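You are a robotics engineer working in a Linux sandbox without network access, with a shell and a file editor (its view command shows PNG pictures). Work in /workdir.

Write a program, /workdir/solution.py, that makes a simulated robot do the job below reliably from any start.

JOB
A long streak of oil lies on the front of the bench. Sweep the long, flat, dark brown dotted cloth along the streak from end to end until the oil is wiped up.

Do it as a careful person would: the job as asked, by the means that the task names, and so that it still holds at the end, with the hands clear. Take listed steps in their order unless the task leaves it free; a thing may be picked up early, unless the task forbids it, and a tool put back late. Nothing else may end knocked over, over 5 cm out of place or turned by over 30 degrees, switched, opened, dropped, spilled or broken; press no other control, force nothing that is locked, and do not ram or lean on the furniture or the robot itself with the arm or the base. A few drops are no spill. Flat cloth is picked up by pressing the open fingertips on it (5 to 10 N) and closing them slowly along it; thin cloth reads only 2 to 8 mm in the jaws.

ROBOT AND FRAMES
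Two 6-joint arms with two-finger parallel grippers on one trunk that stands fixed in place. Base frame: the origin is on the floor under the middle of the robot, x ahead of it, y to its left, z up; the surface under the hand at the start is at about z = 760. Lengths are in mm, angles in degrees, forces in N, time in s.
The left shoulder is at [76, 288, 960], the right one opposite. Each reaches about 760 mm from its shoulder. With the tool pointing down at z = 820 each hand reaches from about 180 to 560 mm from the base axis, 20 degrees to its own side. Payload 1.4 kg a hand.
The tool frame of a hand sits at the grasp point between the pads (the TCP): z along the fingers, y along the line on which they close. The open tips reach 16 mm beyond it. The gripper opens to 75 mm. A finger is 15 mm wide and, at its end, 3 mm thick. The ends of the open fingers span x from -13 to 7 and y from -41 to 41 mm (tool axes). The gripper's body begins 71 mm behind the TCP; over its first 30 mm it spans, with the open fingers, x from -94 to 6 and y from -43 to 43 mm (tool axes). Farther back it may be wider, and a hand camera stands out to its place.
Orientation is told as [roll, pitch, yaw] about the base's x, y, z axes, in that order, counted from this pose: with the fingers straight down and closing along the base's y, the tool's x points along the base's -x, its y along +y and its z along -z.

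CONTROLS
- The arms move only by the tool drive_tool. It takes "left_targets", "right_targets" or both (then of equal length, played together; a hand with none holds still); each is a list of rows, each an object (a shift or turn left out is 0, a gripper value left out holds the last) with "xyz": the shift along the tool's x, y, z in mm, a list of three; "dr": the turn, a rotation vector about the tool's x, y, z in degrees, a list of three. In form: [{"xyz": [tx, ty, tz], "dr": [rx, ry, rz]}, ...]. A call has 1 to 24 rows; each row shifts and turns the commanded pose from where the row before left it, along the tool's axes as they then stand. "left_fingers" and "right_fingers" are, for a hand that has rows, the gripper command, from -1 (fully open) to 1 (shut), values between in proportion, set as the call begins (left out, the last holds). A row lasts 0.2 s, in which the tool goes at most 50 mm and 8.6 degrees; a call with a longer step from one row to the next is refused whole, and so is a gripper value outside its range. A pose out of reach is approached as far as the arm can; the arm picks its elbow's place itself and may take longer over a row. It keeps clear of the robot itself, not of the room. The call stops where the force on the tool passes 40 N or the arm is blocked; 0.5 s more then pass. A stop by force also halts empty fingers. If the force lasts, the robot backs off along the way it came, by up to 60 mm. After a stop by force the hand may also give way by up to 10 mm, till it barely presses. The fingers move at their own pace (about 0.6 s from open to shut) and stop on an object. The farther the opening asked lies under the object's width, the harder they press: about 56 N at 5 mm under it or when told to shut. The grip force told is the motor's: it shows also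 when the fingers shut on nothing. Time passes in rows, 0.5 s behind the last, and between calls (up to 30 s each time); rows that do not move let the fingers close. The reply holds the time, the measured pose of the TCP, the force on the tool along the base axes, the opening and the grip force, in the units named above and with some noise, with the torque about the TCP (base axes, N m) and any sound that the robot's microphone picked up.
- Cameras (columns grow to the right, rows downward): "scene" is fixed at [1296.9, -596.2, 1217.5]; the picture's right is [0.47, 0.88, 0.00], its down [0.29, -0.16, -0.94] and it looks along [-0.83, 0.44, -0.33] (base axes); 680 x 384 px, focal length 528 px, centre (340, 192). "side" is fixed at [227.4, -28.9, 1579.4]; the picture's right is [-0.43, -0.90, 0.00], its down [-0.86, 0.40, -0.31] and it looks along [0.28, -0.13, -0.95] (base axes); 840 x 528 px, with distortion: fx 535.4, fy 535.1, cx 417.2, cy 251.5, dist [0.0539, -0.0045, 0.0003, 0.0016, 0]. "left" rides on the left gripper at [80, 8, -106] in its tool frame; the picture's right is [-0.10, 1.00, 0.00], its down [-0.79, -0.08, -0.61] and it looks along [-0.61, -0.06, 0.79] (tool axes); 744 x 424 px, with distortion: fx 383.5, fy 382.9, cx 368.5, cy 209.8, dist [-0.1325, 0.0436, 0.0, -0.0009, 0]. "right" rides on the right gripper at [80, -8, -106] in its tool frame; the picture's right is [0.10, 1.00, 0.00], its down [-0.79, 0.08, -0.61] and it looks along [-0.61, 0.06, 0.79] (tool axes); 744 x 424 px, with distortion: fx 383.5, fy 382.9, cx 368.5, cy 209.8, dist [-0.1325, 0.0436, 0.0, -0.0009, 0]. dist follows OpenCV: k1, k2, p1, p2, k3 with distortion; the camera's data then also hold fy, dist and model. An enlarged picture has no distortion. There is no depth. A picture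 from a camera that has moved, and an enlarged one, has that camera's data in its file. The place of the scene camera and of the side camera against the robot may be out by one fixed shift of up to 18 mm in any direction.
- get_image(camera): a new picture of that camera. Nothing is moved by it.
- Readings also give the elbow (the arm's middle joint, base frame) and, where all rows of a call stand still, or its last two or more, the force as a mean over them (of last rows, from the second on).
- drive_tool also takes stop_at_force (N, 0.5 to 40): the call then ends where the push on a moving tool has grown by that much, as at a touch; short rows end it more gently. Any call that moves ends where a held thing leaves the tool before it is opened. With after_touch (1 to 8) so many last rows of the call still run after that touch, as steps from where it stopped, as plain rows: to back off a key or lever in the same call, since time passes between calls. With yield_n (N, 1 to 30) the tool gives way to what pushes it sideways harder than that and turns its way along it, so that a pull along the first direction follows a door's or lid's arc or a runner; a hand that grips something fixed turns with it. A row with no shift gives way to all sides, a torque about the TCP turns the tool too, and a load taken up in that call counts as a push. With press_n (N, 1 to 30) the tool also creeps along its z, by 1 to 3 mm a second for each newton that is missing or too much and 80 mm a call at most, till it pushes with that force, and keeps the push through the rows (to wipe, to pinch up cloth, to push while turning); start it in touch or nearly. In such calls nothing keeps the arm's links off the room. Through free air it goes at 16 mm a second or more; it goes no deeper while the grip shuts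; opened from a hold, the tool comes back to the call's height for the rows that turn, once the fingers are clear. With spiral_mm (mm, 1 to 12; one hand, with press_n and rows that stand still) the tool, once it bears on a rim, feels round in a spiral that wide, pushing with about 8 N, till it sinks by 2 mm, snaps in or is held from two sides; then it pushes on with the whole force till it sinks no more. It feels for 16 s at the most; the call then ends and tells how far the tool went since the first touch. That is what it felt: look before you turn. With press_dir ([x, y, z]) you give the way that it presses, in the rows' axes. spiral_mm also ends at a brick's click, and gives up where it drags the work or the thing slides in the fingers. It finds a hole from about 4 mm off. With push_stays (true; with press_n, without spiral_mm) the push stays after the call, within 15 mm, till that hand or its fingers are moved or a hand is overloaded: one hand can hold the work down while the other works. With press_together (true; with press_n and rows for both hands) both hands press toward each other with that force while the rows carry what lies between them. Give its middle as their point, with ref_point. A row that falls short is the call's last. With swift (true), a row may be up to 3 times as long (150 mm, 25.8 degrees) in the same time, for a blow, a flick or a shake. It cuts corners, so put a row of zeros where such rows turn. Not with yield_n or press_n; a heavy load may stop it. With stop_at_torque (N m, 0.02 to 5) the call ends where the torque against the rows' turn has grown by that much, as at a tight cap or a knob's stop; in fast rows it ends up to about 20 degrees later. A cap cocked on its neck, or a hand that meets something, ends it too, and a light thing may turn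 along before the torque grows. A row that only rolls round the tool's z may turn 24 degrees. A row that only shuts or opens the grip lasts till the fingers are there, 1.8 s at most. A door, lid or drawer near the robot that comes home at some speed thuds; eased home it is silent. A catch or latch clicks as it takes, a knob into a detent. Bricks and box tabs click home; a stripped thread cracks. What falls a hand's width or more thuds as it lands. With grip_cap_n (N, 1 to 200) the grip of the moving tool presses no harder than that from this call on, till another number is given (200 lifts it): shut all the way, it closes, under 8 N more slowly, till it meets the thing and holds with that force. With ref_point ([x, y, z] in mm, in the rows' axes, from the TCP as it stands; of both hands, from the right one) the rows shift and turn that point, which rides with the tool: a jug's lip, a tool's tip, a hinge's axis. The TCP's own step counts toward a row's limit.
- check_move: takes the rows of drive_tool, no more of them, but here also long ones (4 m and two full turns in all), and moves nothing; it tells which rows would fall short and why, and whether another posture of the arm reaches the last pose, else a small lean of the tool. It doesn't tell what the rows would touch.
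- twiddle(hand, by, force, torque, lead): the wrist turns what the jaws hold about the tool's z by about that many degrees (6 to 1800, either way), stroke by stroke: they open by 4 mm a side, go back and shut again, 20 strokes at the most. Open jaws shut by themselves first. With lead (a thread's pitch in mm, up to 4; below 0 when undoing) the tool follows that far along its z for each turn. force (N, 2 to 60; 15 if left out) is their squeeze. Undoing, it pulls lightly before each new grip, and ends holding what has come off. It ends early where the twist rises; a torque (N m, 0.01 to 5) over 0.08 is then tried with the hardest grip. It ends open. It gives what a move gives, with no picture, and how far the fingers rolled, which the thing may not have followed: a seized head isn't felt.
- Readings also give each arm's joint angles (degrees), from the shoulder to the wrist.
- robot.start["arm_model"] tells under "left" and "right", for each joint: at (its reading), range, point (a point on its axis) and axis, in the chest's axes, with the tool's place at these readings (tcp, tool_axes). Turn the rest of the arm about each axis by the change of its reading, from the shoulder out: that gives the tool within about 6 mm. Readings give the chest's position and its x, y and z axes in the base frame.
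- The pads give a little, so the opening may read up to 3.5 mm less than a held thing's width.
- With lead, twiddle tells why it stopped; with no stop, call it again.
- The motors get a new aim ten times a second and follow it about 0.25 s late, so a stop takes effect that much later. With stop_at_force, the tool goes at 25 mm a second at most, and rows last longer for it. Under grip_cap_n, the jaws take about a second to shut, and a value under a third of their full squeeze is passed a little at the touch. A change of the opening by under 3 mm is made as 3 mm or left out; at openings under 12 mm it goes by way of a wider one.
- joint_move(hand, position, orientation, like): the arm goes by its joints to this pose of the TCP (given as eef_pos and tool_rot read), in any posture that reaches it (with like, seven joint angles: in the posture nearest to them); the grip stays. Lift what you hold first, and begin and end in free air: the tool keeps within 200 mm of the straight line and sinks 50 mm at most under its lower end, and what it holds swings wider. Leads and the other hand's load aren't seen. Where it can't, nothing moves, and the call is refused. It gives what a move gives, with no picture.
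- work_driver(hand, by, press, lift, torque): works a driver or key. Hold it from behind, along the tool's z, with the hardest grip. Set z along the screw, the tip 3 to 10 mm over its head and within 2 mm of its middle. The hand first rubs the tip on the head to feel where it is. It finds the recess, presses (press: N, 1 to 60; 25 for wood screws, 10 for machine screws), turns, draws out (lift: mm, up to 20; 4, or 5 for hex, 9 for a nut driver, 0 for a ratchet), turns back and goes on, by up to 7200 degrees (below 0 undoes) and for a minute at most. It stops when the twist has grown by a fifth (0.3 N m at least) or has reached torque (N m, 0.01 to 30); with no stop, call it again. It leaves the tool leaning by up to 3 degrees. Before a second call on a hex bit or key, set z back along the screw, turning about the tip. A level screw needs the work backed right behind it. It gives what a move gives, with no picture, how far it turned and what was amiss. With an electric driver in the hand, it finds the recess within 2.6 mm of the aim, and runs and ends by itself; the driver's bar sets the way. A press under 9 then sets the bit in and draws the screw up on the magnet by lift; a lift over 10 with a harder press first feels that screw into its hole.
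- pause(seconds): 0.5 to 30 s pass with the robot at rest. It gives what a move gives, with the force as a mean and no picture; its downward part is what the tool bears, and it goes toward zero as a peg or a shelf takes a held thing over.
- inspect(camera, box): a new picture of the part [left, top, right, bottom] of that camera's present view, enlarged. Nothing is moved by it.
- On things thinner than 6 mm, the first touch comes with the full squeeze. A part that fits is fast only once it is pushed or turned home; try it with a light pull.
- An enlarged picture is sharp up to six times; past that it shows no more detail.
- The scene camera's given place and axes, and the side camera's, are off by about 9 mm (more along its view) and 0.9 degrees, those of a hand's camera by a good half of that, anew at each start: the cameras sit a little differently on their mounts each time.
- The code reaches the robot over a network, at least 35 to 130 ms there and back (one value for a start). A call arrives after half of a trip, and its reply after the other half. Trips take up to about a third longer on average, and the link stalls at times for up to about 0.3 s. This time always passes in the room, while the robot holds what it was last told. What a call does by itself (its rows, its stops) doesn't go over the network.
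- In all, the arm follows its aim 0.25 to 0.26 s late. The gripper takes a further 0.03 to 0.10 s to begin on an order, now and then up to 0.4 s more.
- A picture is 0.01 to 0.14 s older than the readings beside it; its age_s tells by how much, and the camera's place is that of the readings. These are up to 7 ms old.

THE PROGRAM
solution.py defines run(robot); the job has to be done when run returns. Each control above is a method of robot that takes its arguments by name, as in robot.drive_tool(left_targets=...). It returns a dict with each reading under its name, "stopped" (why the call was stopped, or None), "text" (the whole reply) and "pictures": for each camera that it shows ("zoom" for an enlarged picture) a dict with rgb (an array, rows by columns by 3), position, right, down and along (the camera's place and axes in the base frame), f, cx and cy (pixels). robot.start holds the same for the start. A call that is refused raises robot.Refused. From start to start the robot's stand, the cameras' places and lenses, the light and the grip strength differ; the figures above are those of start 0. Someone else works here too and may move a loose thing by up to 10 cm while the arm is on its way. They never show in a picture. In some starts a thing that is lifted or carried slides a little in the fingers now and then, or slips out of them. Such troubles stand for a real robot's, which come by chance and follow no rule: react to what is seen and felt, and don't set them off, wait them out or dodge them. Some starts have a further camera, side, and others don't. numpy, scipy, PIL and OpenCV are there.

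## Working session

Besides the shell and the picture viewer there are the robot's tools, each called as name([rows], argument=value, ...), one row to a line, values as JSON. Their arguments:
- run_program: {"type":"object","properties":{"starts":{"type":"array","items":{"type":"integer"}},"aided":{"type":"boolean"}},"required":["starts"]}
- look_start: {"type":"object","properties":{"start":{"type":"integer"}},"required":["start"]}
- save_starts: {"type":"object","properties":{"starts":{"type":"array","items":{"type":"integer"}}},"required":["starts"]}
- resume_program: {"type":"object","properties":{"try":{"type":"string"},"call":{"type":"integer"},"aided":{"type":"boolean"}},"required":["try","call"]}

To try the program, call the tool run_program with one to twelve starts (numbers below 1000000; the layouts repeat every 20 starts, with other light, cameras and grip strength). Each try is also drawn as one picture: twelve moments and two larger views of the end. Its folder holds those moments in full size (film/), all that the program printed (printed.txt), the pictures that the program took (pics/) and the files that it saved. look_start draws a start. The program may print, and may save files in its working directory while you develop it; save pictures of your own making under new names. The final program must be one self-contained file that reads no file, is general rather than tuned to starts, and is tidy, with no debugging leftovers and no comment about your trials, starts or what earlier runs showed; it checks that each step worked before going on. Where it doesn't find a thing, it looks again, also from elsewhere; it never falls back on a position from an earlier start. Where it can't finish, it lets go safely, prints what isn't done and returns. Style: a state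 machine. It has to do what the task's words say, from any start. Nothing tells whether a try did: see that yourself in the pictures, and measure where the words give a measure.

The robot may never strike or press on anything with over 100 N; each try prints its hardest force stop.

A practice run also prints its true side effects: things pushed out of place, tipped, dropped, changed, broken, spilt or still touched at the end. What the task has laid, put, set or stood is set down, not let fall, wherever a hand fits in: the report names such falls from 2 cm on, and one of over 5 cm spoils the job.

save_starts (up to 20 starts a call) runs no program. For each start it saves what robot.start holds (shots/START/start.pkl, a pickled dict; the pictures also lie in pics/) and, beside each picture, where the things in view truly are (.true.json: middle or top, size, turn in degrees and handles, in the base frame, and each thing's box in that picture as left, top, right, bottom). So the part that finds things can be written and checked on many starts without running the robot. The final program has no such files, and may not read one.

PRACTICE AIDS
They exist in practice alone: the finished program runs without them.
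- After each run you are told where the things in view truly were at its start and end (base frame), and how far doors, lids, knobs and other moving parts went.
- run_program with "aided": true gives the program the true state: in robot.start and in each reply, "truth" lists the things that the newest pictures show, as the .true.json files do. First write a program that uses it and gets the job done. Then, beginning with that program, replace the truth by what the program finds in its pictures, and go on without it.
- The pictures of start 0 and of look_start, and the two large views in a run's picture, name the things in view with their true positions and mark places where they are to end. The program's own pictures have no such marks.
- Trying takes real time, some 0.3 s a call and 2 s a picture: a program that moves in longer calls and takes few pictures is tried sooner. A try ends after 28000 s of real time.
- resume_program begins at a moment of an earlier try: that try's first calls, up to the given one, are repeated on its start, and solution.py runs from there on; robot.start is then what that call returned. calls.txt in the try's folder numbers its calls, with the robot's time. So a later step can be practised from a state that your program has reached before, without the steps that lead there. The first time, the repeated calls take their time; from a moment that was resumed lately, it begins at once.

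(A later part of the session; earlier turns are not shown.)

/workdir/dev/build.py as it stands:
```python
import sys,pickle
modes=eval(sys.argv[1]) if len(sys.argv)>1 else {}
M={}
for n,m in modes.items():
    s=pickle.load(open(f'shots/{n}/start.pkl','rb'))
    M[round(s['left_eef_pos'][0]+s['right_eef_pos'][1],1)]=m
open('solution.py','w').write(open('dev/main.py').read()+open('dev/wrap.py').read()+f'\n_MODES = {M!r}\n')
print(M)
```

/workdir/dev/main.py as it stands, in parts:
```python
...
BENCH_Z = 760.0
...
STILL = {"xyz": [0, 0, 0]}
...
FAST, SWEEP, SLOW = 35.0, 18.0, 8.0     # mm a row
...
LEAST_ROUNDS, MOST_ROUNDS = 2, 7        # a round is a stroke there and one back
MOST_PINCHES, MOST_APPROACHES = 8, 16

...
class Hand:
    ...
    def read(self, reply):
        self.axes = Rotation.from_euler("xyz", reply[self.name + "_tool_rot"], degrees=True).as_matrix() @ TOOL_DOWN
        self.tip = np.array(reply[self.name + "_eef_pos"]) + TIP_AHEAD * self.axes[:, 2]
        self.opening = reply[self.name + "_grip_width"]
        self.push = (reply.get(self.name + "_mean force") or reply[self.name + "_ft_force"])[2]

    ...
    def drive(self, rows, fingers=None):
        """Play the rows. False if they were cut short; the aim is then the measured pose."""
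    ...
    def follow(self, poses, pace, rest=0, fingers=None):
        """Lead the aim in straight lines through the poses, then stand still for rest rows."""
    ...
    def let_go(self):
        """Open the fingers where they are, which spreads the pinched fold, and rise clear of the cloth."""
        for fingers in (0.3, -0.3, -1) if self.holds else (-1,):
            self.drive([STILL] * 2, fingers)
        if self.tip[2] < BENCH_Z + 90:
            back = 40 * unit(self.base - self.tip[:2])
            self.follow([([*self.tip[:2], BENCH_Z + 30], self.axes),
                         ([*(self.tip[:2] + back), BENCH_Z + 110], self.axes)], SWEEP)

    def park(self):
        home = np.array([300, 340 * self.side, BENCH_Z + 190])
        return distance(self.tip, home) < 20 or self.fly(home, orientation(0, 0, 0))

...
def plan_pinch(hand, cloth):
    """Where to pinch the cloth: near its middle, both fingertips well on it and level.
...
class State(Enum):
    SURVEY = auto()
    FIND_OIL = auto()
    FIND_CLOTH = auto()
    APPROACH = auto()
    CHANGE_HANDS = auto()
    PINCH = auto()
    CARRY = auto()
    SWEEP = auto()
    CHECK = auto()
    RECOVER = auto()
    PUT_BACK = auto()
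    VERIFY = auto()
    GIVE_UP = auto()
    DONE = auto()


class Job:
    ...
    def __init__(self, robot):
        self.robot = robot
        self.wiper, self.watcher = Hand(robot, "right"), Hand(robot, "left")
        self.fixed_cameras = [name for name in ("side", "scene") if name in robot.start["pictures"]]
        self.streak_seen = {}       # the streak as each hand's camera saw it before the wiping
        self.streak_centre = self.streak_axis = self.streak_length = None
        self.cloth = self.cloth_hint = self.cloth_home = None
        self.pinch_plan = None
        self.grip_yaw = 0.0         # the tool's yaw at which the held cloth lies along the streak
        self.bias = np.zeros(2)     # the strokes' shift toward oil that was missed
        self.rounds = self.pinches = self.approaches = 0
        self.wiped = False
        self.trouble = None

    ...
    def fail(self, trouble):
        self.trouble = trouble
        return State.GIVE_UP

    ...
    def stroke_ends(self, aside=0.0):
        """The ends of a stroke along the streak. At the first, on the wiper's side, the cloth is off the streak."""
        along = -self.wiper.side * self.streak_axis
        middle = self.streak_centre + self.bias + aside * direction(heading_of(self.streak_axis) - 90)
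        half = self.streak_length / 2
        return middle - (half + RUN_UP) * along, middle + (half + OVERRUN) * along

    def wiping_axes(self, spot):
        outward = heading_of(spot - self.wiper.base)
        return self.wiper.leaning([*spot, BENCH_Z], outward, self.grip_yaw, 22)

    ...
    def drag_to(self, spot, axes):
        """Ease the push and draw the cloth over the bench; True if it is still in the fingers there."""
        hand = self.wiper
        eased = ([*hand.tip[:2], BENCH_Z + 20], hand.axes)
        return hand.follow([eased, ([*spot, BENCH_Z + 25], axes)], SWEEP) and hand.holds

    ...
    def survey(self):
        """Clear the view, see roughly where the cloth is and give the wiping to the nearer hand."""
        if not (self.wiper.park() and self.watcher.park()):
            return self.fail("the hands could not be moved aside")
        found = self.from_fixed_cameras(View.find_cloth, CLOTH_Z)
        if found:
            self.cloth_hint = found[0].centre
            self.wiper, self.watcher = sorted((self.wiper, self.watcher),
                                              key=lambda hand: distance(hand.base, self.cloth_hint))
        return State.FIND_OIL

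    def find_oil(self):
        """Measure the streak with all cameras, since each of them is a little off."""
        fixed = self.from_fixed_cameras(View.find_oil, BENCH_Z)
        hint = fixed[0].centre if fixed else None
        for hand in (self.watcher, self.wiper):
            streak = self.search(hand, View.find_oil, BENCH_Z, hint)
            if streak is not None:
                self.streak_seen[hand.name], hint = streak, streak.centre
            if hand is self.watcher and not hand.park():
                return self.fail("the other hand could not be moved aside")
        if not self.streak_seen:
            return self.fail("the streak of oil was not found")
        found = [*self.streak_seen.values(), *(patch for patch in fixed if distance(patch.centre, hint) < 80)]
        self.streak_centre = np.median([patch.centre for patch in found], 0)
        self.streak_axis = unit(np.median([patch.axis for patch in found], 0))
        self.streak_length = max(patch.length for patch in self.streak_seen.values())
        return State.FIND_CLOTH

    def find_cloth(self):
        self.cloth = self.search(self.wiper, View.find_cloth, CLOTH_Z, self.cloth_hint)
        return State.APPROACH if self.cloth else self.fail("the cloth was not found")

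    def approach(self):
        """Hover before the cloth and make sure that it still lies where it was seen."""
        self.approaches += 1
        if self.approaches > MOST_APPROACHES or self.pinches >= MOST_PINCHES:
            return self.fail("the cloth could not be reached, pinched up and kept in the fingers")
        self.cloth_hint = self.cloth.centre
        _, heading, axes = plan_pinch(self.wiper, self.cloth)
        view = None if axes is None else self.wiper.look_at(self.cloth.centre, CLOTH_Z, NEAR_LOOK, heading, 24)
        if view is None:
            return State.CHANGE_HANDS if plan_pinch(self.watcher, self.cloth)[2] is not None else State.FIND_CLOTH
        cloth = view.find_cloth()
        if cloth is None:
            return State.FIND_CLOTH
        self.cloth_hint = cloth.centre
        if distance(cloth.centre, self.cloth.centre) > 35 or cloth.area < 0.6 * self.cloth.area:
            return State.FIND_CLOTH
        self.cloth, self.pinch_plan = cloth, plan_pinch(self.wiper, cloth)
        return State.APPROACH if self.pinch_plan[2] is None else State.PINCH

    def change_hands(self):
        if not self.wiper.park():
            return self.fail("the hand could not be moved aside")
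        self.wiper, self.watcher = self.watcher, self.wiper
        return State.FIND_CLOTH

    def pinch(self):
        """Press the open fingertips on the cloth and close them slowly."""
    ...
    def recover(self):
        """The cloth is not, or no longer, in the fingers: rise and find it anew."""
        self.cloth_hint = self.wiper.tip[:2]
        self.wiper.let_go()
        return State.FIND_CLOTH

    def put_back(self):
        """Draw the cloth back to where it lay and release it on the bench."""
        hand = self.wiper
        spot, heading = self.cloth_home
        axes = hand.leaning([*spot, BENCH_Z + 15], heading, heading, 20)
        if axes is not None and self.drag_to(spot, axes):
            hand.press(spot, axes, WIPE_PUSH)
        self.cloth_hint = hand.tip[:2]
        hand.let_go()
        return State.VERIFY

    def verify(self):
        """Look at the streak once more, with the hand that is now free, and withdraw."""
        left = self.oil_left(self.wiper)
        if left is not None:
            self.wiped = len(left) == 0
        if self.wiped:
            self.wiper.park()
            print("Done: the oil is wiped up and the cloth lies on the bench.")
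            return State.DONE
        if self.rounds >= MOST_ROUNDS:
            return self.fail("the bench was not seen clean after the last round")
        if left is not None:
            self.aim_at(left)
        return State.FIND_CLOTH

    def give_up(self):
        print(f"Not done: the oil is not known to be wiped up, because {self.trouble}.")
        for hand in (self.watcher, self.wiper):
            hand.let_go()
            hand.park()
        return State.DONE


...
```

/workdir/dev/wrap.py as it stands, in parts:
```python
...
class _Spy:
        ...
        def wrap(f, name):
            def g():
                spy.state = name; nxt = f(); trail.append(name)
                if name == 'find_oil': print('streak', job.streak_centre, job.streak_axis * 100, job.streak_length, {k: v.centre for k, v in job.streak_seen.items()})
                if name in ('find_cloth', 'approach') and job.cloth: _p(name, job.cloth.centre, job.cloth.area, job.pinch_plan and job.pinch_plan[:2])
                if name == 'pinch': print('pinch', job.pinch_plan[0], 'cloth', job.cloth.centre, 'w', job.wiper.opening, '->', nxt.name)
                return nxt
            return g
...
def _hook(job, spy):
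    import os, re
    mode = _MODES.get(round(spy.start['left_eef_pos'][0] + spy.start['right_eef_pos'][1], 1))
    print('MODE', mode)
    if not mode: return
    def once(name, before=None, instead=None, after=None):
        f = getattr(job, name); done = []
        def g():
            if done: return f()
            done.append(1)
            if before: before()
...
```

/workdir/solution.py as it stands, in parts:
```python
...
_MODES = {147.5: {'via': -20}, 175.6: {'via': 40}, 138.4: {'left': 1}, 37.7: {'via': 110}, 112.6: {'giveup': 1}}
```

run_program(starts=[26,27,28,29,25,30], aided=true)

```text
start 26: the program ran to its end; ended at 124 s after 68 calls; force stops 0; side effects: none; picture: runs/008_start26/film.png
truly, at the start (base frame, mm): dotted arm cloth middle [660.0, -92.0, 766.0], its own corners [[597.0, 41.0, 763.0], [625.0, -231.0, 763.0], [630.0, -232.0, 769.0], [603.0, 39.0, 769.0]], 53% lying open; bench drawer middle [458.0, 130.0, 669.0], slid to 0.0 (shut 0.0, open 250.0); hairpin wire middle [739.0, -78.0, 760.0], turned -81.0 degrees; hairpin wire middle [740.0, -71.0, 762.0], turned -83.0 degrees; hairpin wire middle [744.0, -70.0, 763.0], turned -81.0 degrees; hairpin wire middle [746.0, -66.0, 764.0], turned -84.0 degrees; hairpin wire middle [752.0, -81.0, 767.0], turned -82.0 degrees; hairpin wire middle [751.0, -71.0, 765.0], turned -82.0 degrees; hairpin wire middle [754.0, -76.0, 766.0], turned -85.0 degrees; hairpin wire middle [750.0, -67.0, 760.0], turned -82.0 degrees; hairpin wire middle [753.0, -62.0, 762.0], turned -85.0 degrees; hairpin wire middle [756.0, -68.0, 763.0], turned -82.0 degrees; hairpin wire middle [760.0, -81.0, 764.0], turned -85.0 degrees; hairpin wire middle [759.0, -64.0, 769.0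], turned -85.0 degrees; hairpin wire middle [763.0, -69.0, 767.0], turned -83.0 degrees; hairpin wire middle [764.0, -75.0, 765.0], turned -83.0 degrees
truly, at the end (base frame, mm): dotted arm cloth middle [628.0, -87.0, 774.0], its own corners [[538.0, -90.0, 779.0], [564.0, -129.0, 763.0], [567.0, -132.0, 769.0], [564.0, -6.0, 778.0]], 34% lying open; bench drawer middle [458.0, 130.0, 669.0], slid to 0.0 (shut 0.0, open 250.0); bristle hank middle [650.0, 522.0, 774.0], turned -20.0 degrees; paper band middle [650.0, 522.0, 774.0], turned -20.0 degrees
truly, parts that move: bench drawer slides from 0 (shut) to 250 (open) mm: 0 at the start, 0 to 0 on the way, 0 at the end; black feeder lever turns from 0 (shut) to 8 (open) degrees: -0 at the start, -0 to -0 on the way, -0 at the end
MODE {'via': -20}
streak [465.6  45.6] [ -0.3 100. ] 204.26411305633596 {'left': array([462.6,  46.7]), 'right': array([455.9,  44.4])}
pinch [ 640. -104.] cloth [654.  -99.3] w 8.2 -> CARRY
Done: the oil is wiped up and the cloth lies on the bench.
survey find_oil find_cloth approach pinch carry sweep sweep check put_back verify

start 27: the program ran to its end; ended at 111 s after 63 calls; force stops 0; side effects: none; picture: runs/008_start27/film.png
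truly, at the start (base frame, mm): dotted arm cloth middle [610.0, -92.0, 766.0], its own corners [[547.0, 41.0, 763.0], [575.0, -231.0, 763.0], [580.0, -232.0, 769.0], [553.0, 39.0, 769.0]], 53% lying open; bench drawer middle [408.0, 130.0, 669.0], slid to 0.0 (shut 0.0, open 250.0); hairpin wire middle [689.0, -78.0, 760.0], turned -81.0 degrees; hairpin wire middle [690.0, -71.0, 762.0], turned -83.0 degrees; hairpin wire middle [694.0, -70.0, 763.0], turned -81.0 degrees; hairpin wire middle [696.0, -66.0, 764.0], turned -84.0 degrees; hairpin wire middle [702.0, -81.0, 767.0], turned -82.0 degrees; hairpin wire middle [701.0, -71.0, 765.0], turned -82.0 degrees; hairpin wire middle [704.0, -76.0, 766.0], turned -85.0 degrees; hairpin wire middle [700.0, -67.0, 760.0], turned -82.0 degrees; hairpin wire middle [703.0, -62.0, 762.0], turned -85.0 degrees; hairpin wire middle [706.0, -68.0, 763.0], turned -82.0 degrees; hairpin wire middle [710.0, -81.0, 764.0], turned -85.0 degrees; hairpin wire middle [709.0, -64.0, 769.0], turned -85.0 degrees; hairpin wire middle [713.0, -69.0, 767.0], turned -83.0 degrees; hairpin wire middle [714.0, -75.0, 765.0], turned -83.0 degrees
truly, at the end (base frame, mm): dotted arm cloth middle [592.0, -93.0, 773.0], its own corners [[513.0, -23.0, 763.0], [521.0, -141.0, 763.0], [525.0, -142.0, 769.0], [536.0, -9.0, 775.0]], 37% lying open; bench drawer middle [408.0, 130.0, 669.0], slid to 0.0 (shut 0.0, open 250.0); bristle hank middle [600.0, 522.0, 774.0], turned -20.0 degrees; paper band middle [600.0, 522.0, 774.0], turned -20.0 degrees; black feeder lever middle [672.0, 464.0, 831.0], turned to -0.0 degrees (shut 0.0, open 8.0); blue rod lock knob middle [719.0, 464.0, 996.0], turned to -0.0 degrees (shut 0.0, open 120.0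); bristle hank middle [618.0, 585.0, 774.0], turned -90.0 degrees; paper band middle [618.0, 585.0, 774.0], turned -90.0 degrees
truly, parts that move: bench drawer slides from 0 (shut) to 250 (open) mm: 0 at the start, 0 to 0 on the way, 0 at the end; black feeder lever turns from 0 (shut) to 8 (open) degrees: -0 at the start, -0 to -0 on the way, -0 at the end; blue rod lock knob turns from 0 (shut) to 120 (open) degrees: -0 at the start, -0 to -0 on the way, -0 at the end
MODE {'via': 40}
streak [407.3  51.5] [  2. 100.] 209.15969955957115 {'left': array([412. ,  34.8]), 'right': array([422.3,  66.9])}
30 pinch STOP stopped in row 4 (right hand): the held thing left the tool; the commanded pose is now the measured one
pinch [624. -90.] cloth [628.1 -87. ] w 8.0 -> CARRY
Done: the oil is wiped up and the cloth lies on the bench.
survey find_oil find_cloth approach pinch carry sweep sweep check put_back verify

start 28: the program ran to its end; ended at 35 s after 31 calls; force stops 0; side effects: none; picture: runs/008_start28/film.png
truly, at the start (base frame, mm): dotted arm cloth middle [660.0, -142.0, 766.0], its own corners [[597.0, -9.0, 763.0], [625.0, -281.0, 763.0], [630.0, -282.0, 769.0], [603.0, -11.0, 769.0]], 53% lying open; bench drawer middle [458.0, 80.0, 669.0], slid to 0.0 (shut 0.0, open 250.0)
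truly, at the end (base frame, mm): dotted arm cloth middle [660.0, -142.0, 766.0], its own corners [[597.0, -9.0, 763.0], [625.0, -281.0, 763.0], [630.0, -282.0, 769.0], [603.0, -11.0, 769.0]], 53% lying open; bench drawer middle [458.0, 80.0, 669.0], slid to 0.0 (shut 0.0, open 250.0)
truly, parts that move: bench drawer slides from 0 (shut) to 250 (open) mm: 0 at the start, 0 to 0 on the way, 0 at the end; black feeder lever turns from 0 (shut) to 8 (open) degrees: -0 at the start, -0 to -0 on the way, -0 at the end; blue rod lock knob turns from 0 (shut) to 120 (open) degrees: -0 at the start, -0 to -0 on the way, -0 at the end; white clamp lever turns from 0 (shut) to 60 (open) degrees: 0 at the start, 0 to 0 on the way, 0 at the end; picker slide slides from 0 (shut) to 22 (open) mm: -0 at the start, -0 to -0 on the way, -0 at the end; taped feeder weight slides from 50 (shut) to 158 (open) mm: 49.4 at the start, 49.4 to 49.4 on the way, 49.4 at the end
MODE {'left': 1}
streak [457.6  -6.9] [  1.7 100. ] 208.06661508686204 {'right': array([462.4,  -6.4]), 'left': array([462.7, -15.9])}
Not done: the oil is not known to be wiped up, because the cloth was not found.
survey find_oil find_cloth give_up

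start 29: the program ran to its end; ended at 121 s after 64 calls; force stops 0; side effects: none; picture: runs/008_start29/film.png
truly, at the start (base frame, mm): dotted arm cloth middle [610.0, -142.0, 766.0], its own corners [[547.0, -9.0, 763.0], [575.0, -281.0, 763.0], [580.0, -282.0, 769.0], [553.0, -11.0, 769.0]], 53% lying open; bench drawer middle [408.0, 80.0, 669.0], slid to 0.0 (shut 0.0, open 250.0)
truly, at the end (base frame, mm): dotted arm cloth middle [585.0, -142.0, 772.0], its own corners [[491.0, -104.0, 763.0], [527.0, -220.0, 763.0], [531.0, -222.0, 769.0], [511.0, -114.0, 785.0]], 40% lying open; bristle hank middle [600.0, 472.0, 774.0], turned -20.0 degrees; paper band middle [600.0, 472.0, 774.0], turned -20.0 degrees; black feeder lever middle [672.0, 414.0, 831.0], turned to -0.0 degrees (shut 0.0, open 8.0); bench drawer middle [408.0, 80.0, 669.0], slid to 0.0 (shut 0.0, open 250.0); bristle hank middle [618.0, 535.0, 774.0], turned -90.0 degrees; paper band middle [618.0, 535.0, 774.0], turned -90.0 degrees; blue rod lock knob middle [719.0, 414.0, 996.0], turned to -0.0 degrees (shut 0.0, open 120.0)
truly, parts that move: bench drawer slides from 0 (shut) to 250 (open) mm: 0 at the start, 0 to 0 on the way, 0 at the end; black feeder lever turns from 0 (shut) to 8 (open) degrees: -0 at the start, -0 to -0 on the way, -0 at the end; blue rod lock knob turns from 0 (shut) to 120 (open) degrees: -0 at the start, -0 to -0 on the way, -0 at the end
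MODE {'via': 110}
streak [402.2  -7.9] [ -0.9 100. ] 200.60837042356673 {'left': array([419.6,  -6.3]), 'right': array([394.9,  -9.5])}
pinch [ 598. -150.] cloth [ 597.9 -149.2] w 8.3 -> CARRY
Done: the oil is wiped up and the cloth lies on the bench.
survey find_oil find_cloth approach pinch carry sweep sweep check put_back verify

start 25: the program ran to its end; ended at 135 s after 74 calls; force stops 0; side effects: none; picture: runs/008_start25/film.png
truly, at the start (base frame, mm): dotted arm cloth middle [610.0, -142.0, 766.0], its own corners [[547.0, -9.0, 763.0], [575.0, -281.0, 763.0], [580.0, -282.0, 769.0], [553.0, -11.0, 769.0]], 53% lying open; bench drawer middle [408.0, 80.0, 669.0], slid to 0.0 (shut 0.0, open 250.0); black feeder lever middle [672.0, 414.0, 831.0], turned to -0.0 degrees (shut 0.0, open 8.0); bristle hank middle [600.0, 472.0, 774.0], turned -20.0 degrees; paper band middle [600.0, 472.0, 774.0], turned -20.0 degrees; hairpin wire middle [690.0, -121.0, 762.0], turned -83.0 degrees; hairpin wire middle [696.0, -116.0, 764.0], turned -84.0 degrees; hairpin wire middle [694.0, -120.0, 763.0], turned -81.0 degrees; hairpin wire middle [703.0, -112.0, 762.0], turned -85.0 degrees; hairpin wire middle [689.0, -128.0, 760.0], turned -81.0 degrees; hairpin wire middle [700.0, -117.0, 760.0], turned -82.0 degrees
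truly, at the end (base frame, mm): dotted arm cloth middle [551.0, -62.0, 772.0], its own corners [[567.0, -27.0, 771.0], [504.0, 49.0, 763.0], [512.0, 40.0, 769.0], [575.0, -34.0, 775.0]], 37% lying open; bristle hank middle [600.0, 472.0, 774.0], turned -20.0 degrees; paper band middle [600.0, 472.0, 774.0], turned -20.0 degrees; black feeder lever middle [672.0, 414.0, 831.0], turned to -0.0 degrees (shut 0.0, open 8.0); bench drawer middle [408.0, 80.0, 669.0], slid to 0.0 (shut 0.0, open 250.0); bristle hank middle [618.0, 535.0, 774.0], turned -90.0 degrees; paper band middle [618.0, 535.0, 774.0], turned -90.0 degrees; blue rod lock knob middle [719.0, 414.0, 996.0], turned to -0.0 degrees (shut 0.0, open 120.0)
truly, parts that move: bench drawer slides from 0 (shut) to 250 (open) mm: 0 at the start, 0 to 0 on the way, 0 at the end; black feeder lever turns from 0 (shut) to 8 (open) degrees: -0 at the start, -0 to -0 on the way, -0 at the end; blue rod lock knob turns from 0 (shut) to 120 (open) degrees: -0 at the start, -0 to -0 on the way, -0 at the end; picker slide slides from 0 (shut) to 22 (open) mm: -0 at the start, -0 to -0 on the way, -0 at the end
MODE {'left': 1}
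streak [414.   10.9] [  1.2 100. ] 202.61606697698204 {'right': array([418.9,  24.3]), 'left': array([396.9,  13.6])}
pinch [584. -66.] cloth [ 591.9 -128.1] w 8.9 -> CARRY
Done: the oil is wiped up and the cloth lies on the bench.
survey find_oil find_cloth approach pinch carry sweep sweep check put_back verify

start 30: the program ran to its end; ended at 101 s after 60 calls; force stops 0; side effects: none; picture: runs/008_start30/film.png
truly, at the start (base frame, mm): dotted arm cloth middle [660.0, -92.0, 766.0], its own corners [[597.0, 41.0, 763.0], [625.0, -231.0, 763.0], [630.0, -232.0, 769.0], [603.0, 39.0, 769.0]], 53% lying open; bench drawer middle [458.0, 130.0, 669.0], slid to 0.0 (shut 0.0, open 250.0); hairpin wire middle [739.0, -78.0, 760.0], turned -81.0 degrees; hairpin wire middle [740.0, -71.0, 762.0], turned -83.0 degrees; hairpin wire middle [744.0, -70.0, 763.0], turned -81.0 degrees; hairpin wire middle [746.0, -66.0, 764.0], turned -84.0 degrees; hairpin wire middle [752.0, -81.0, 767.0], turned -82.0 degrees; hairpin wire middle [751.0, -71.0, 765.0], turned -82.0 degrees; hairpin wire middle [754.0, -76.0, 766.0], turned -85.0 degrees; hairpin wire middle [750.0, -67.0, 760.0], turned -82.0 degrees; hairpin wire middle [753.0, -62.0, 762.0], turned -85.0 degrees; hairpin wire middle [756.0, -68.0, 763.0], turned -82.0 degrees; hairpin wire middle [760.0, -81.0, 764.0], turned -85.0 degrees; hairpin wire middle [759.0, -64.0, 769.0], turned -85.0 degrees; hairpin wire middle [763.0, -69.0, 767.0], turned -83.0 degrees; hairpin wire middle [764.0, -75.0, 765.0], turned -83.0 degrees
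truly, at the end (base frame, mm): dotted arm cloth middle [466.0, -213.0, 768.0], its own corners [[398.0, -111.0, 763.0], [413.0, -331.0, 763.0], [418.0, -334.0, 769.0], [402.0, -113.0, 769.0]], 47% lying open; bench drawer middle [458.0, 130.0, 669.0], slid to 0.0 (shut 0.0, open 250.0); bristle hank middle [650.0, 522.0, 774.0], turned -20.0 degrees; paper band middle [650.0, 522.0, 774.0], turned -20.0 degrees
truly, parts that move: bench drawer slides from 0 (shut) to 250 (open) mm: 0 at the start, 0 to 0 on the way, 0 at the end; black feeder lever turns from 0 (shut) to 8 (open) degrees: -0 at the start, -0 to -0 on the way, -0 at the end
MODE {'giveup': 1}
streak [461.6  51.4] [  2.2 100. ] 206.49804967108042 {'left': array([467.4,  25.5]), 'right': array([444.1,  53.8])}
pinch [636. -96.] cloth [647.6 -88.4] w 8.3 -> CARRY
Not done: the oil is not known to be wiped up, because test.
survey find_oil find_cloth approach pinch carry sweep sweep give_up
```

```bash
cd /workdir && python3 - <<'E'
s=open('dev/main.py').read()
def rep(a,b):
    global s
    assert s.count(a)==1,a
    s=s.replace(a,b)
rep("MOST_PINCHES, MOST_APPROACHES = 8, 16","MOST_PINCHES, MOST_APPROACHES, MOST_CHANGES = 8, 16, 4")
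rep("self.rounds = self.pinches = self.approaches = 0","self.rounds = self.pinches = self.approaches = self.changes = 0")
rep('''        return State.APPROACH if self.cloth else self.fail("the cloth was not found")''','''        return State.APPROACH if self.cloth else State.CHANGE_HANDS''')
rep('''            return State.CHANGE_HANDS if plan_pinch(self.watcher, self.cloth)[2] is not None else State.FIND_CLOTH
''','''            return State.CHANGE_HANDS
''')
rep('''    def change_hands(self):
        if not self.wiper.park():
''','''    def change_hands(self):
        """The wiper cannot find or reach the cloth: let the other hand try."""
        self.changes += 1
        if self.changes > MOST_CHANGES:
            return self.fail("neither hand found the cloth within its reach")
        if not self.wiper.park():
''')
rep('"the cloth could not be reached, pinched up and kept in the fingers"','"the cloth could not be pinched up and kept in the fingers"')
rep('''        """Open the fingers where they are, which spreads the pinched fold, and rise clear of the cloth."""
''','''        """Open the fingers where they are, which spreads the fold, and rise; True once they are open and clear."""
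''')
rep('''BENCH_Z + 110], self.axes)], SWEEP)
''','''BENCH_Z + 110], self.axes)], SWEEP)
        return self.opening > 60 and self.tip[2] > BENCH_Z + 70
''')
rep('''        self.wiper.let_go()
        return State.FIND_CLOTH
''','''        return State.FIND_CLOTH if self.wiper.let_go() else self.fail("the hand could not open and rise")
''')
rep('''        hand.let_go()
        return State.VERIFY
''','''        return State.VERIFY if hand.let_go() else self.fail("the hand could not open and rise")
''')
rep('''        if self.wiped:
            self.wiper.park()
            print("Done: the oil is wiped up and the cloth lies on the bench.")
            return State.DONE
''','''        if self.wiped:
            return State.WITHDRAW
''')
rep('''with the hand that is now free, and withdraw."""''','''with the hand that is now free."""''')
rep('''    def give_up(self):
        print(f"Not done: the oil is not known to be wiped up, because {self.trouble}.")
''','''    def withdraw(self):
        if not (self.wiper.park() and self.watcher.park()):
            return self.fail("a hand could not be moved aside")
        print("Done: the oil is wiped up, the cloth is laid down and the hands are clear.")
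        return State.DONE

    def give_up(self):
        """Say what is not done, and let go safely."""
        undone = "the hands may not be clear" if self.wiped else "the oil is not known to be wiped up"
        print(f"Not done: {undone}, because {self.trouble}.")
''')
rep("    VERIFY = auto()\n","    VERIFY = auto()\n    WITHDRAW = auto()\n")
s=s.replace('"the other hand could not be moved aside"','"a hand could not be moved aside"').replace('"the hand could not be moved aside"','"a hand could not be moved aside"').replace('"the hands could not be moved aside"','"a hand could not be moved aside"')
open('dev/main.py','w').write(s)
w=open('dev/wrap.py').read()
w=w.replace("mode = _MODES.get(round(spy.start['left_eef_pos'][0] + spy.start['right_eef_pos'][1], 1))","mode = _MODES.get(int(os.getcwd().split('start')[-1]))")
w+='''    if 'early' in mode:
        def early():
            spy.state = 'HOOK'; h = job.wiper; start, end = job.stroke_ends(); axes = job.wiping_axes(start)
            job.drag_to(h.tip[:2] + mode['early'] * (start - h.tip[:2]), h.axes)
            h.drive([STILL] * 2, 0.3); h.follow([(h.tip + [-30, -20, 60], h.axes)], SWEEP); h.drive([STILL] * 3, 1)
            return State.RECOVER
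        once('carry', instead=early)
'''
open('dev/wrap.py','w').write(w)
open('dev/build.py','w').write('''import sys
open('solution.py','w').write(open('dev/main.py').read()+open('dev/wrap.py').read()+f"\\n_MODES = {sys.argv[1] if len(sys.argv)>1 else {}}\\n")
''')
E
python3 dev/build.py "{28:{'left':1},30:{'slip':1.0,'h':30},32:{'bias':[-50,0],'blind':1},36:{'early':0.4}}"; python3 -c "import ast;ast.parse(open('solution.py').read())"; awk 'length>120' dev/main.py
```

```text
(no output)
```

run_program(starts=[28,30,32,36], aided=true)

```text
start 28: the program ran to its end; ended at 138 s after 85 calls; force stops 0; side effects: none; picture: runs/009_start28/film.png
truly, at the start (base frame, mm): dotted arm cloth middle [660.0, -142.0, 766.0], its own corners [[597.0, -9.0, 763.0], [625.0, -281.0, 763.0], [630.0, -282.0, 769.0], [603.0, -11.0, 769.0]], 53% lying open; bench drawer middle [458.0, 80.0, 669.0], slid to 0.0 (shut 0.0, open 250.0)
truly, at the end (base frame, mm): dotted arm cloth middle [642.0, -159.0, 770.0], its own corners [[565.0, -174.0, 763.0], [622.0, -264.0, 763.0], [631.0, -272.0, 768.0], [578.0, -171.0, 785.0]], 40% lying open; bristle hank middle [650.0, 472.0, 774.0], turned -20.0 degrees; paper band middle [650.0, 472.0, 774.0], turned -20.0 degrees; bench drawer middle [458.0, 80.0, 669.0], slid to 0.0 (shut 0.0, open 250.0); black feeder lever middle [722.0, 414.0, 831.0], turned to -0.0 degrees (shut 0.0, open 8.0)
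truly, parts that move: bench drawer slides from 0 (shut) to 250 (open) mm: 0 at the start, 0 to 0 on the way, 0 at the end; black feeder lever turns from 0 (shut) to 8 (open) degrees: -0 at the start, -0 to -0 on the way, -0 at the end; blue rod lock knob turns from 0 (shut) to 120 (open) degrees: -0 at the start, -0 to -0 on the way, -0 at the end; white clamp lever turns from 0 (shut) to 60 (open) degrees: 0 at the start, 0 to 0 on the way, 0 at the end; picker slide slides from 0 (shut) to 22 (open) mm: -0 at the start, -0 to -0 on the way, -0 at the end; taped feeder weight slides from 50 (shut) to 158 (open) mm: 49.4 at the start, 49.4 to 49.4 on the way, 49.4 at the end
MODE {'left': 1}
streak [457.4  -7. ] [  1.7 100. ] 208.07831054299055 {'right': array([462.5,  -6.6]), 'left': array([462.1, -16.1])}
pinch [ 650. -150.] cloth [ 665.3 -144.3] w 8.4 -> CARRY
Done: the oil is wiped up, the cloth is laid down and the hands are clear.
survey find_oil find_cloth change_hands find_cloth approach pinch carry sweep sweep check put_back verify withdraw

start 30: the program ran to its end; ended at 190 s after 110 calls; force stops 0; side effects: none; picture: runs/009_start30/film.png
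truly, at the start (base frame, mm): dotted arm cloth middle [660.0, -92.0, 766.0], its own corners [[597.0, 41.0, 763.0], [625.0, -231.0, 763.0], [630.0, -232.0, 769.0], [603.0, 39.0, 769.0]], 53% lying open; bench drawer middle [458.0, 130.0, 669.0], slid to 0.0 (shut 0.0, open 250.0); hairpin wire middle [739.0, -78.0, 760.0], turned -81.0 degrees; hairpin wire middle [740.0, -71.0, 762.0], turned -83.0 degrees; hairpin wire middle [744.0, -70.0, 763.0], turned -81.0 degrees; hairpin wire middle [746.0, -66.0, 764.0], turned -84.0 degrees; hairpin wire middle [752.0, -81.0, 767.0], turned -82.0 degrees; hairpin wire middle [751.0, -71.0, 765.0], turned -82.0 degrees; hairpin wire middle [754.0, -76.0, 766.0], turned -85.0 degrees; hairpin wire middle [750.0, -67.0, 760.0], turned -82.0 degrees; hairpin wire middle [753.0, -62.0, 762.0], turned -85.0 degrees; hairpin wire middle [756.0, -68.0, 763.0], turned -82.0 degrees; hairpin wire middle [760.0, -81.0, 764.0], turned -85.0 degrees; hairpin wire middle [759.0, -64.0, 769.0], turned -85.0 degrees; hairpin wire middle [763.0, -69.0, 767.0], turned -83.0 degrees; hairpin wire middle [764.0, -75.0, 765.0], turned -83.0 degrees
truly, at the end (base frame, mm): dotted arm cloth middle [636.0, -96.0, 774.0], its own corners [[584.0, -129.0, 775.0], [590.0, -178.0, 763.0], [593.0, -179.0, 769.0], [588.0, -72.0, 810.0]], 35% lying open; bench drawer middle [458.0, 130.0, 669.0], slid to 0.0 (shut 0.0, open 250.0); bristle hank middle [650.0, 522.0, 774.0], turned -20.0 degrees; paper band middle [650.0, 522.0, 774.0], turned -20.0 degrees
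truly, parts that move: bench drawer slides from 0 (shut) to 250 (open) mm: 0 at the start, 0 to 0 on the way, 0 at the end; black feeder lever turns from 0 (shut) to 8 (open) degrees: -0 at the start, -0 to -0 on the way, -0 at the end; picker slide slides from 0 (shut) to 22 (open) mm: -0 at the start, -0 to -0 on the way, -0 at the end
MODE {'slip': 1.0, 'h': 30}
streak [461.1  51.2] [  2.1 100. ] 206.15447610576467 {'left': array([466.5,  23.4]), 'right': array([444.4,  53.3])}
pinch [638. -98.] cloth [647.1 -87.5] w 8.3 -> CARRY
empty grip reads 0.0
pinch [474. 176.] cloth [465.3 183.4] w 10.6 -> CARRY
Done: the oil is wiped up, the cloth is laid down and the hands are clear.
survey find_oil find_cloth approach pinch carry recover find_cloth approach pinch carry sweep sweep check put_back verify withdraw

start 32: the program ran to its end; ended at 198 s after 107 calls; force stops 0; side effects: none; picture: runs/009_start32/film.png
truly, at the start (base frame, mm): dotted arm cloth middle [610.0, -142.0, 766.0], its own corners [[547.0, -9.0, 763.0], [575.0, -281.0, 763.0], [580.0, -282.0, 769.0], [553.0, -11.0, 769.0]], 53% lying open; bench drawer middle [408.0, 80.0, 669.0], slid to 0.0 (shut 0.0, open 250.0); hairpin wire middle [690.0, -121.0, 762.0], turned -83.0 degrees; hairpin wire middle [696.0, -116.0, 764.0], turned -84.0 degrees; hairpin wire middle [694.0, -120.0, 763.0], turned -81.0 degrees; hairpin wire middle [689.0, -128.0, 760.0], turned -81.0 degrees; hairpin wire middle [703.0, -112.0, 762.0], turned -85.0 degrees; hairpin wire middle [700.0, -117.0, 760.0], turned -82.0 degrees; hairpin wire middle [701.0, -121.0, 765.0], turned -82.0 degrees
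truly, at the end (base frame, mm): dotted arm cloth middle [594.0, -144.0, 772.0], its own corners [[527.0, -161.0, 763.0], [558.0, -240.0, 763.0], [562.0, -244.0, 769.0], [544.0, -156.0, 768.0]], 37% lying open; bristle hank middle [600.0, 472.0, 774.0], turned -20.0 degrees; paper band middle [600.0, 472.0, 774.0], turned -20.0 degrees; black feeder lever middle [672.0, 414.0, 831.0], turned to -0.0 degrees (shut 0.0, open 8.0); bench drawer middle [408.0, 80.0, 669.0], slid to 0.0 (shut 0.0, open 250.0); bristle hank middle [618.0, 535.0, 774.0], turned -90.0 degrees; paper band middle [618.0, 535.0, 774.0], turned -90.0 degrees; blue rod lock knob middle [719.0, 414.0, 996.0], turned to -0.0 degrees (shut 0.0, open 120.0)
truly, parts that move: bench drawer slides from 0 (shut) to 250 (open) mm: 0 at the start, 0 to 0 on the way, 0 at the end; black feeder lever turns from 0 (shut) to 8 (open) degrees: -0 at the start, -0 to -0 on the way, -0 at the end; blue rod lock knob turns from 0 (shut) to 120 (open) degrees: -0 at the start, -0 to -0 on the way, -0 at the end
MODE {'bias': [-50, 0], 'blind': 1}
streak [400.5  -7.4] [  1.2 100. ] 202.35453741506893 {'left': array([416.6, -11.7]), 'right': array([400.4,  -8.2])}
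pinch [ 594. -150.] cloth [ 593.6 -149.2] w 9.1 -> CARRY
pinch [ 576. -164.] cloth [ 568.9 -167.1] w 8.4 -> CARRY
Done: the oil is wiped up, the cloth is laid down and the hands are clear.
survey find_oil find_cloth approach pinch carry sweep sweep put_back verify find_cloth approach pinch carry sweep check put_back verify withdraw

start 36: the program ran to its end; ended at 159 s after 90 calls; force stops 0; side effects: none; picture: runs/009_start36/film.png
truly, at the start (base frame, mm): dotted arm cloth middle [610.0, -92.0, 766.0], its own corners [[547.0, 41.0, 763.0], [575.0, -231.0, 763.0], [580.0, -232.0, 769.0], [553.0, 39.0, 769.0]], 53% lying open; bench drawer middle [408.0, 130.0, 669.0], slid to 0.0 (shut 0.0, open 250.0); black feeder lever middle [671.0, 464.0, 831.0], turned to -0.0 degrees (shut 0.0, open 8.0); hairpin wire middle [690.0, -71.0, 762.0], turned -83.0 degrees; hairpin wire middle [696.0, -66.0, 764.0], turned -84.0 degrees; hairpin wire middle [694.0, -70.0, 763.0], turned -81.0 degrees; hairpin wire middle [689.0, -78.0, 760.0], turned -81.0 degrees
truly, at the end (base frame, mm): dotted arm cloth middle [607.0, -104.0, 775.0], its own corners [[518.0, -100.0, 763.0], [547.0, -157.0, 763.0], [550.0, -159.0, 769.0], [529.0, -100.0, 770.0]], 38% lying open; bench drawer middle [408.0, 130.0, 669.0], slid to 0.0 (shut 0.0, open 250.0); bristle hank middle [600.0, 522.0, 774.0], turned -20.0 degrees; paper band middle [600.0, 522.0, 774.0], turned -20.0 degrees; black feeder lever middle [671.0, 464.0, 831.0], turned to -0.0 degrees (shut 0.0, open 8.0); bristle hank middle [618.0, 585.0, 774.0], turned -90.0 degrees
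truly, parts that move: bench drawer slides from 0 (shut) to 250 (open) mm: 0 at the start, 0 to 0 on the way, 0 at the end; black feeder lever turns from 0 (shut) to 8 (open) degrees: -0 at the start, -0 to -0 on the way, -0 at the end; blue rod lock knob turns from 0 (shut) to 120 (open) degrees: -0 at the start, -0 to -0 on the way, -0 at the end
MODE {'early': 0.4}
streak [413.5  40.1] [  0.2 100. ] 203.2647403422696 {'left': array([409.4,  41.6]), 'right': array([415.8,  41. ])}
pinch [ 608. -102.] cloth [ 608.1 -101.6] w 8.5 -> CARRY
55 pinch STOP stopped in row 3 (right hand): the held thing left the tool; the commanded pose is now the measured one
pinch [ 542. -148.] cloth [ 541.3 -147.5] w 8.5 -> CARRY
Done: the oil is wiped up, the cloth is laid down and the hands are clear.
survey find_oil find_cloth approach pinch recover find_cloth approach pinch carry sweep sweep check put_back verify withdraw
```

```bash
cd /workdir && cp dev/main.py solution.py && (python3 -m pyflakes solution.py 2>/dev/null || echo "no pyflakes") && grep -n "truth\|open(\|pickle\|print" solution.py; sed -n '/^# -* the job/,$p' solution.py
```

```text
no pyflakes
602:        print("Done: the oil is wiped up, the cloth is laid down and the hands are clear.")
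608:        print(f"Not done: {undone}, because {self.trouble}.")
# ---------------------------------------------------------------- the job

class State(Enum):
    SURVEY = auto()
    FIND_OIL = auto()
    FIND_CLOTH = auto()
    APPROACH = auto()
    CHANGE_HANDS = auto()
    PINCH = auto()
    CARRY = auto()
    SWEEP = auto()
    CHECK = auto()
    RECOVER = auto()
    PUT_BACK = auto()
    VERIFY = auto()
    WITHDRAW = auto()
    GIVE_UP = auto()
    DONE = auto()


class Job:
    """The state machine: each state's method does one step, checks it and names the next state."""

    def __init__(self, robot):
        self.robot = robot
        self.wiper, self.watcher = Hand(robot, "right"), Hand(robot, "left")
        self.fixed_cameras = [name for name in ("side", "scene") if name in robot.start["pictures"]]
        self.streak_seen = {}       # the streak as each hand's camera saw it before the wiping
        self.streak_centre = self.streak_axis = self.streak_length = None
        self.cloth = self.cloth_hint = self.cloth_home = None
        self.pinch_plan = None
        self.grip_yaw = 0.0         # the tool's yaw at which the held cloth lies along the streak
        self.bias = np.zeros(2)     # the strokes' shift toward oil that was missed
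        self.rounds = self.pinches = self.approaches = self.changes = 0
        self.wiped = False
        self.trouble = None

    def run(self):
        state = State.SURVEY
        while state is not State.DONE:
            try:
                state = getattr(self, state.name.lower())()
            except self.robot.Refused as refusal:
                state = State.DONE if state is State.GIVE_UP else self.fail(f"a call was refused ({refusal})")

    # Helpers of the states

    def fail(self, trouble):
        self.trouble = trouble
        return State.GIVE_UP

    def from_fixed_cameras(self, find, height):
        views = (View(self.robot.get_image(camera=name)["pictures"][name], height) for name in self.fixed_cameras)
        return [patch for patch in map(find, views) if patch is not None]

    def places_to_look(self, hand, find, height, hint):
        if hint is not None:
            yield hint
        hand.park()
        for patch in self.from_fixed_cameras(find, height):
            yield patch.centre
        for y in (150 * hand.side, -50 * hand.side):
            for x in (420, 540, 660):
                yield np.array([x, y])

    def search(self, hand, find, height, hint):
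        """Look about with the hand's camera till the thing lies in the middle of its free view."""
        for spot in self.places_to_look(hand, find, height, hint):
            for _ in range(3):
                view = hand.look_at(spot, height, FAR_LOOK)
                patch = view and find(view)
                if patch is None:
                    break
                if distance(patch.centre, spot) < 35:
                    return patch
                spot = patch.centre
        return None

    def oil_left(self, hand):
        """Where the hand's camera still sees oil, from the streak's middle; None if it has no view of the streak."""
        streak = self.streak_seen.get(hand.name)
        view = streak and hand.look_at(streak.centre, BENCH_Z, FAR_LOOK)
        if view is None or not view.shows(streak):
            return None
        return view.oil_near(streak) - streak.centre

    def stroke_ends(self, aside=0.0):
        """The ends of a stroke along the streak. At the first, on the wiper's side, the cloth is off the streak."""
        along = -self.wiper.side * self.streak_axis
        middle = self.streak_centre + self.bias + aside * direction(heading_of(self.streak_axis) - 90)
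        half = self.streak_length / 2
        return middle - (half + RUN_UP) * along, middle + (half + OVERRUN) * along

    def wiping_axes(self, spot):
        outward = heading_of(spot - self.wiper.base)
        return self.wiper.leaning([*spot, BENCH_Z], outward, self.grip_yaw, 22)

    def stroke(self, start, end, offset):
        """The poses from start to end, as far as the arm reaches, with the aim offset from them."""
        poses = [(np.append(spot, 0) + offset, self.wiping_axes(spot)) for spot in np.linspace(start, end, 9)]
        return [pose for pose in poses if pose[1] is not None]

    def drag_to(self, spot, axes):
        """Ease the push and draw the cloth over the bench; True if it is still in the fingers there."""
        hand = self.wiper
        eased = ([*hand.tip[:2], BENCH_Z + 20], hand.axes)
        return hand.follow([eased, ([*spot, BENCH_Z + 25], axes)], SWEEP) and hand.holds

    # States

    def survey(self):
        """Clear the view, see roughly where the cloth is and give the wiping to the nearer hand."""
        if not (self.wiper.park() and self.watcher.park()):
            return self.fail("a hand could not be moved aside")
        found = self.from_fixed_cameras(View.find_cloth, CLOTH_Z)
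        if found:
            self.cloth_hint = found[0].centre
            self.wiper, self.watcher = sorted((self.wiper, self.watcher),
                                              key=lambda hand: distance(hand.base, self.cloth_hint))
        return State.FIND_OIL

    def find_oil(self):
        """Measure the streak with all cameras, since each of them is a little off."""
        fixed = self.from_fixed_cameras(View.find_oil, BENCH_Z)
        hint = fixed[0].centre if fixed else None
        for hand in (self.watcher, self.wiper):
            streak = self.search(hand, View.find_oil, BENCH_Z, hint)
            if streak is not None:
                self.streak_seen[hand.name], hint = streak, streak.centre
            if hand is self.watcher and not hand.park():
                return self.fail("a hand could not be moved aside")
        if not self.streak_seen:
            return self.fail("the streak of oil was not found")
        found = [*self.streak_seen.values(), *(patch for patch in fixed if distance(patch.centre, hint) < 80)]
        self.streak_centre = np.median([patch.centre for patch in found], 0)
        self.streak_axis = unit(np.median([patch.axis for patch in found], 0))
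        self.streak_length = max(patch.length for patch in self.streak_seen.values())
        return State.FIND_CLOTH

    def find_cloth(self):
        self.cloth = self.search(self.wiper, View.find_cloth, CLOTH_Z, self.cloth_hint)
        return State.APPROACH if self.cloth else State.CHANGE_HANDS

    def approach(self):
        """Hover before the cloth and make sure that it still lies where it was seen."""
        self.approaches += 1
        if self.approaches > MOST_APPROACHES or self.pinches >= MOST_PINCHES:
            return self.fail("the cloth could not be pinched up and kept in the fingers")
        self.cloth_hint = self.cloth.centre
        _, heading, axes = plan_pinch(self.wiper, self.cloth)
        view = None if axes is None else self.wiper.look_at(self.cloth.centre, CLOTH_Z, NEAR_LOOK, heading, 24)
        if view is None:
            return State.CHANGE_HANDS
        cloth = view.find_cloth()
        if cloth is None:
            return State.FIND_CLOTH
        self.cloth_hint = cloth.centre
        if distance(cloth.centre, self.cloth.centre) > 35 or cloth.area < 0.6 * self.cloth.area:
            return State.FIND_CLOTH
        self.cloth, self.pinch_plan = cloth, plan_pinch(self.wiper, cloth)
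        return State.APPROACH if self.pinch_plan[2] is None else State.PINCH

    def change_hands(self):
        """The wiper cannot find or reach the cloth: let the other hand try."""
        self.changes += 1
        if self.changes > MOST_CHANGES:
            return self.fail("neither hand found the cloth within its reach")
        if not self.wiper.park():
            return self.fail("a hand could not be moved aside")
        self.wiper, self.watcher = self.watcher, self.wiper
        return State.FIND_CLOTH

    def pinch(self):
        """Press the open fingertips on the cloth and close them slowly."""
        hand = self.wiper
        spot, heading, axes = self.pinch_plan
        self.pinches += 1
        if not (hand.press(spot, axes, PINCH_PUSH)
                and hand.look(hand.tip[2]).cloth_at(hand.tip[:2])
                and hand.gather(spot, axes)):
            return State.RECOVER
        if self.cloth_home is None:
            self.cloth_home = spot, heading
        askew = (heading_of(self.streak_axis) - heading_of(self.cloth.axis) + 90) % 180 - 90
        self.grip_yaw = heading + float(np.clip(askew, -30, 30))
        return State.CARRY

    def carry(self):
        """Bring the cloth to the near end of the streak."""
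        start, _ = self.stroke_ends()
        axes = self.wiping_axes(start)
        if axes is None:
            return self.fail("the streak lies out of reach")
        return State.SWEEP if self.drag_to(start, axes) else State.RECOVER

    def sweep(self):
        """One round: along the whole streak and back, under a light push."""
        hand = self.wiper
        start, _ = self.stroke_ends()
        axes = self.wiping_axes(start)
        if axes is None:
            return self.fail("the rest of the oil lies out of reach")
        if not (hand.press(start, axes, WIPE_PUSH) and hand.holds):
            return State.RECOVER
        offset = hand.aim - np.append(start, 0)
        aside = 12.0 * (self.rounds % 2)
        there, back = self.stroke_ends(aside), self.stroke_ends(-aside)[::-1]
        for ends in (there, back):
            if not (hand.follow(self.stroke(*ends, offset), SWEEP) and hand.holds):
                return State.RECOVER
        self.rounds += 1
        return State.SWEEP if self.rounds < LEAST_ROUNDS else State.CHECK

    def check(self):
        """Let the other hand look at the streak; aim the next round at what is left."""
        left = self.oil_left(self.watcher)
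        if not self.watcher.park():
            return self.fail("a hand could not be moved aside")
        if left is None or len(left) == 0 or self.rounds >= MOST_ROUNDS:
            self.wiped = left is not None and len(left) == 0
            return State.PUT_BACK
        self.aim_at(left)
        return State.SWEEP

    def aim_at(self, left):
        across = direction(heading_of(self.streak_axis) - 90)
        self.bias = across * float(np.clip(self.bias @ across + 1.5 * left.mean(0) @ across, -45, 45))

    def recover(self):
        """The cloth is not, or no longer, in the fingers: rise and find it anew."""
        self.cloth_hint = self.wiper.tip[:2]
        return State.FIND_CLOTH if self.wiper.let_go() else self.fail("the hand could not open and rise")

    def put_back(self):
        """Draw the cloth back to where it lay and release it on the bench."""
        hand = self.wiper
        spot, heading = self.cloth_home
        axes = hand.leaning([*spot, BENCH_Z + 15], heading, heading, 20)
        if axes is not None and self.drag_to(spot, axes):
            hand.press(spot, axes, WIPE_PUSH)
        self.cloth_hint = hand.tip[:2]
        return State.VERIFY if hand.let_go() else self.fail("the hand could not open and rise")

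    def verify(self):
        """Look at the streak once more, with the hand that is now free."""
        left = self.oil_left(self.wiper)
        if left is not None:
            self.wiped = len(left) == 0
        if self.wiped:
            return State.WITHDRAW
        if self.rounds >= MOST_ROUNDS:
            return self.fail("the bench was not seen clean after the last round")
        if left is not None:
            self.aim_at(left)
        return State.FIND_CLOTH

    def withdraw(self):
        if not (self.wiper.park() and self.watcher.park()):
            return self.fail("a hand could not be moved aside")
        print("Done: the oil is wiped up, the cloth is laid down and the hands are clear.")
        return State.DONE

    def give_up(self):
        """Say what is not done, and let go safely."""
        undone = "the hands may not be clear" if self.wiped else "the oil is not known to be wiped up"
        print(f"Not done: {undone}, because {self.trouble}.")
        for hand in (self.watcher, self.wiper):
            hand.let_go()
            hand.park()
        return State.DONE


def run(robot):
    Job(robot).run()
```

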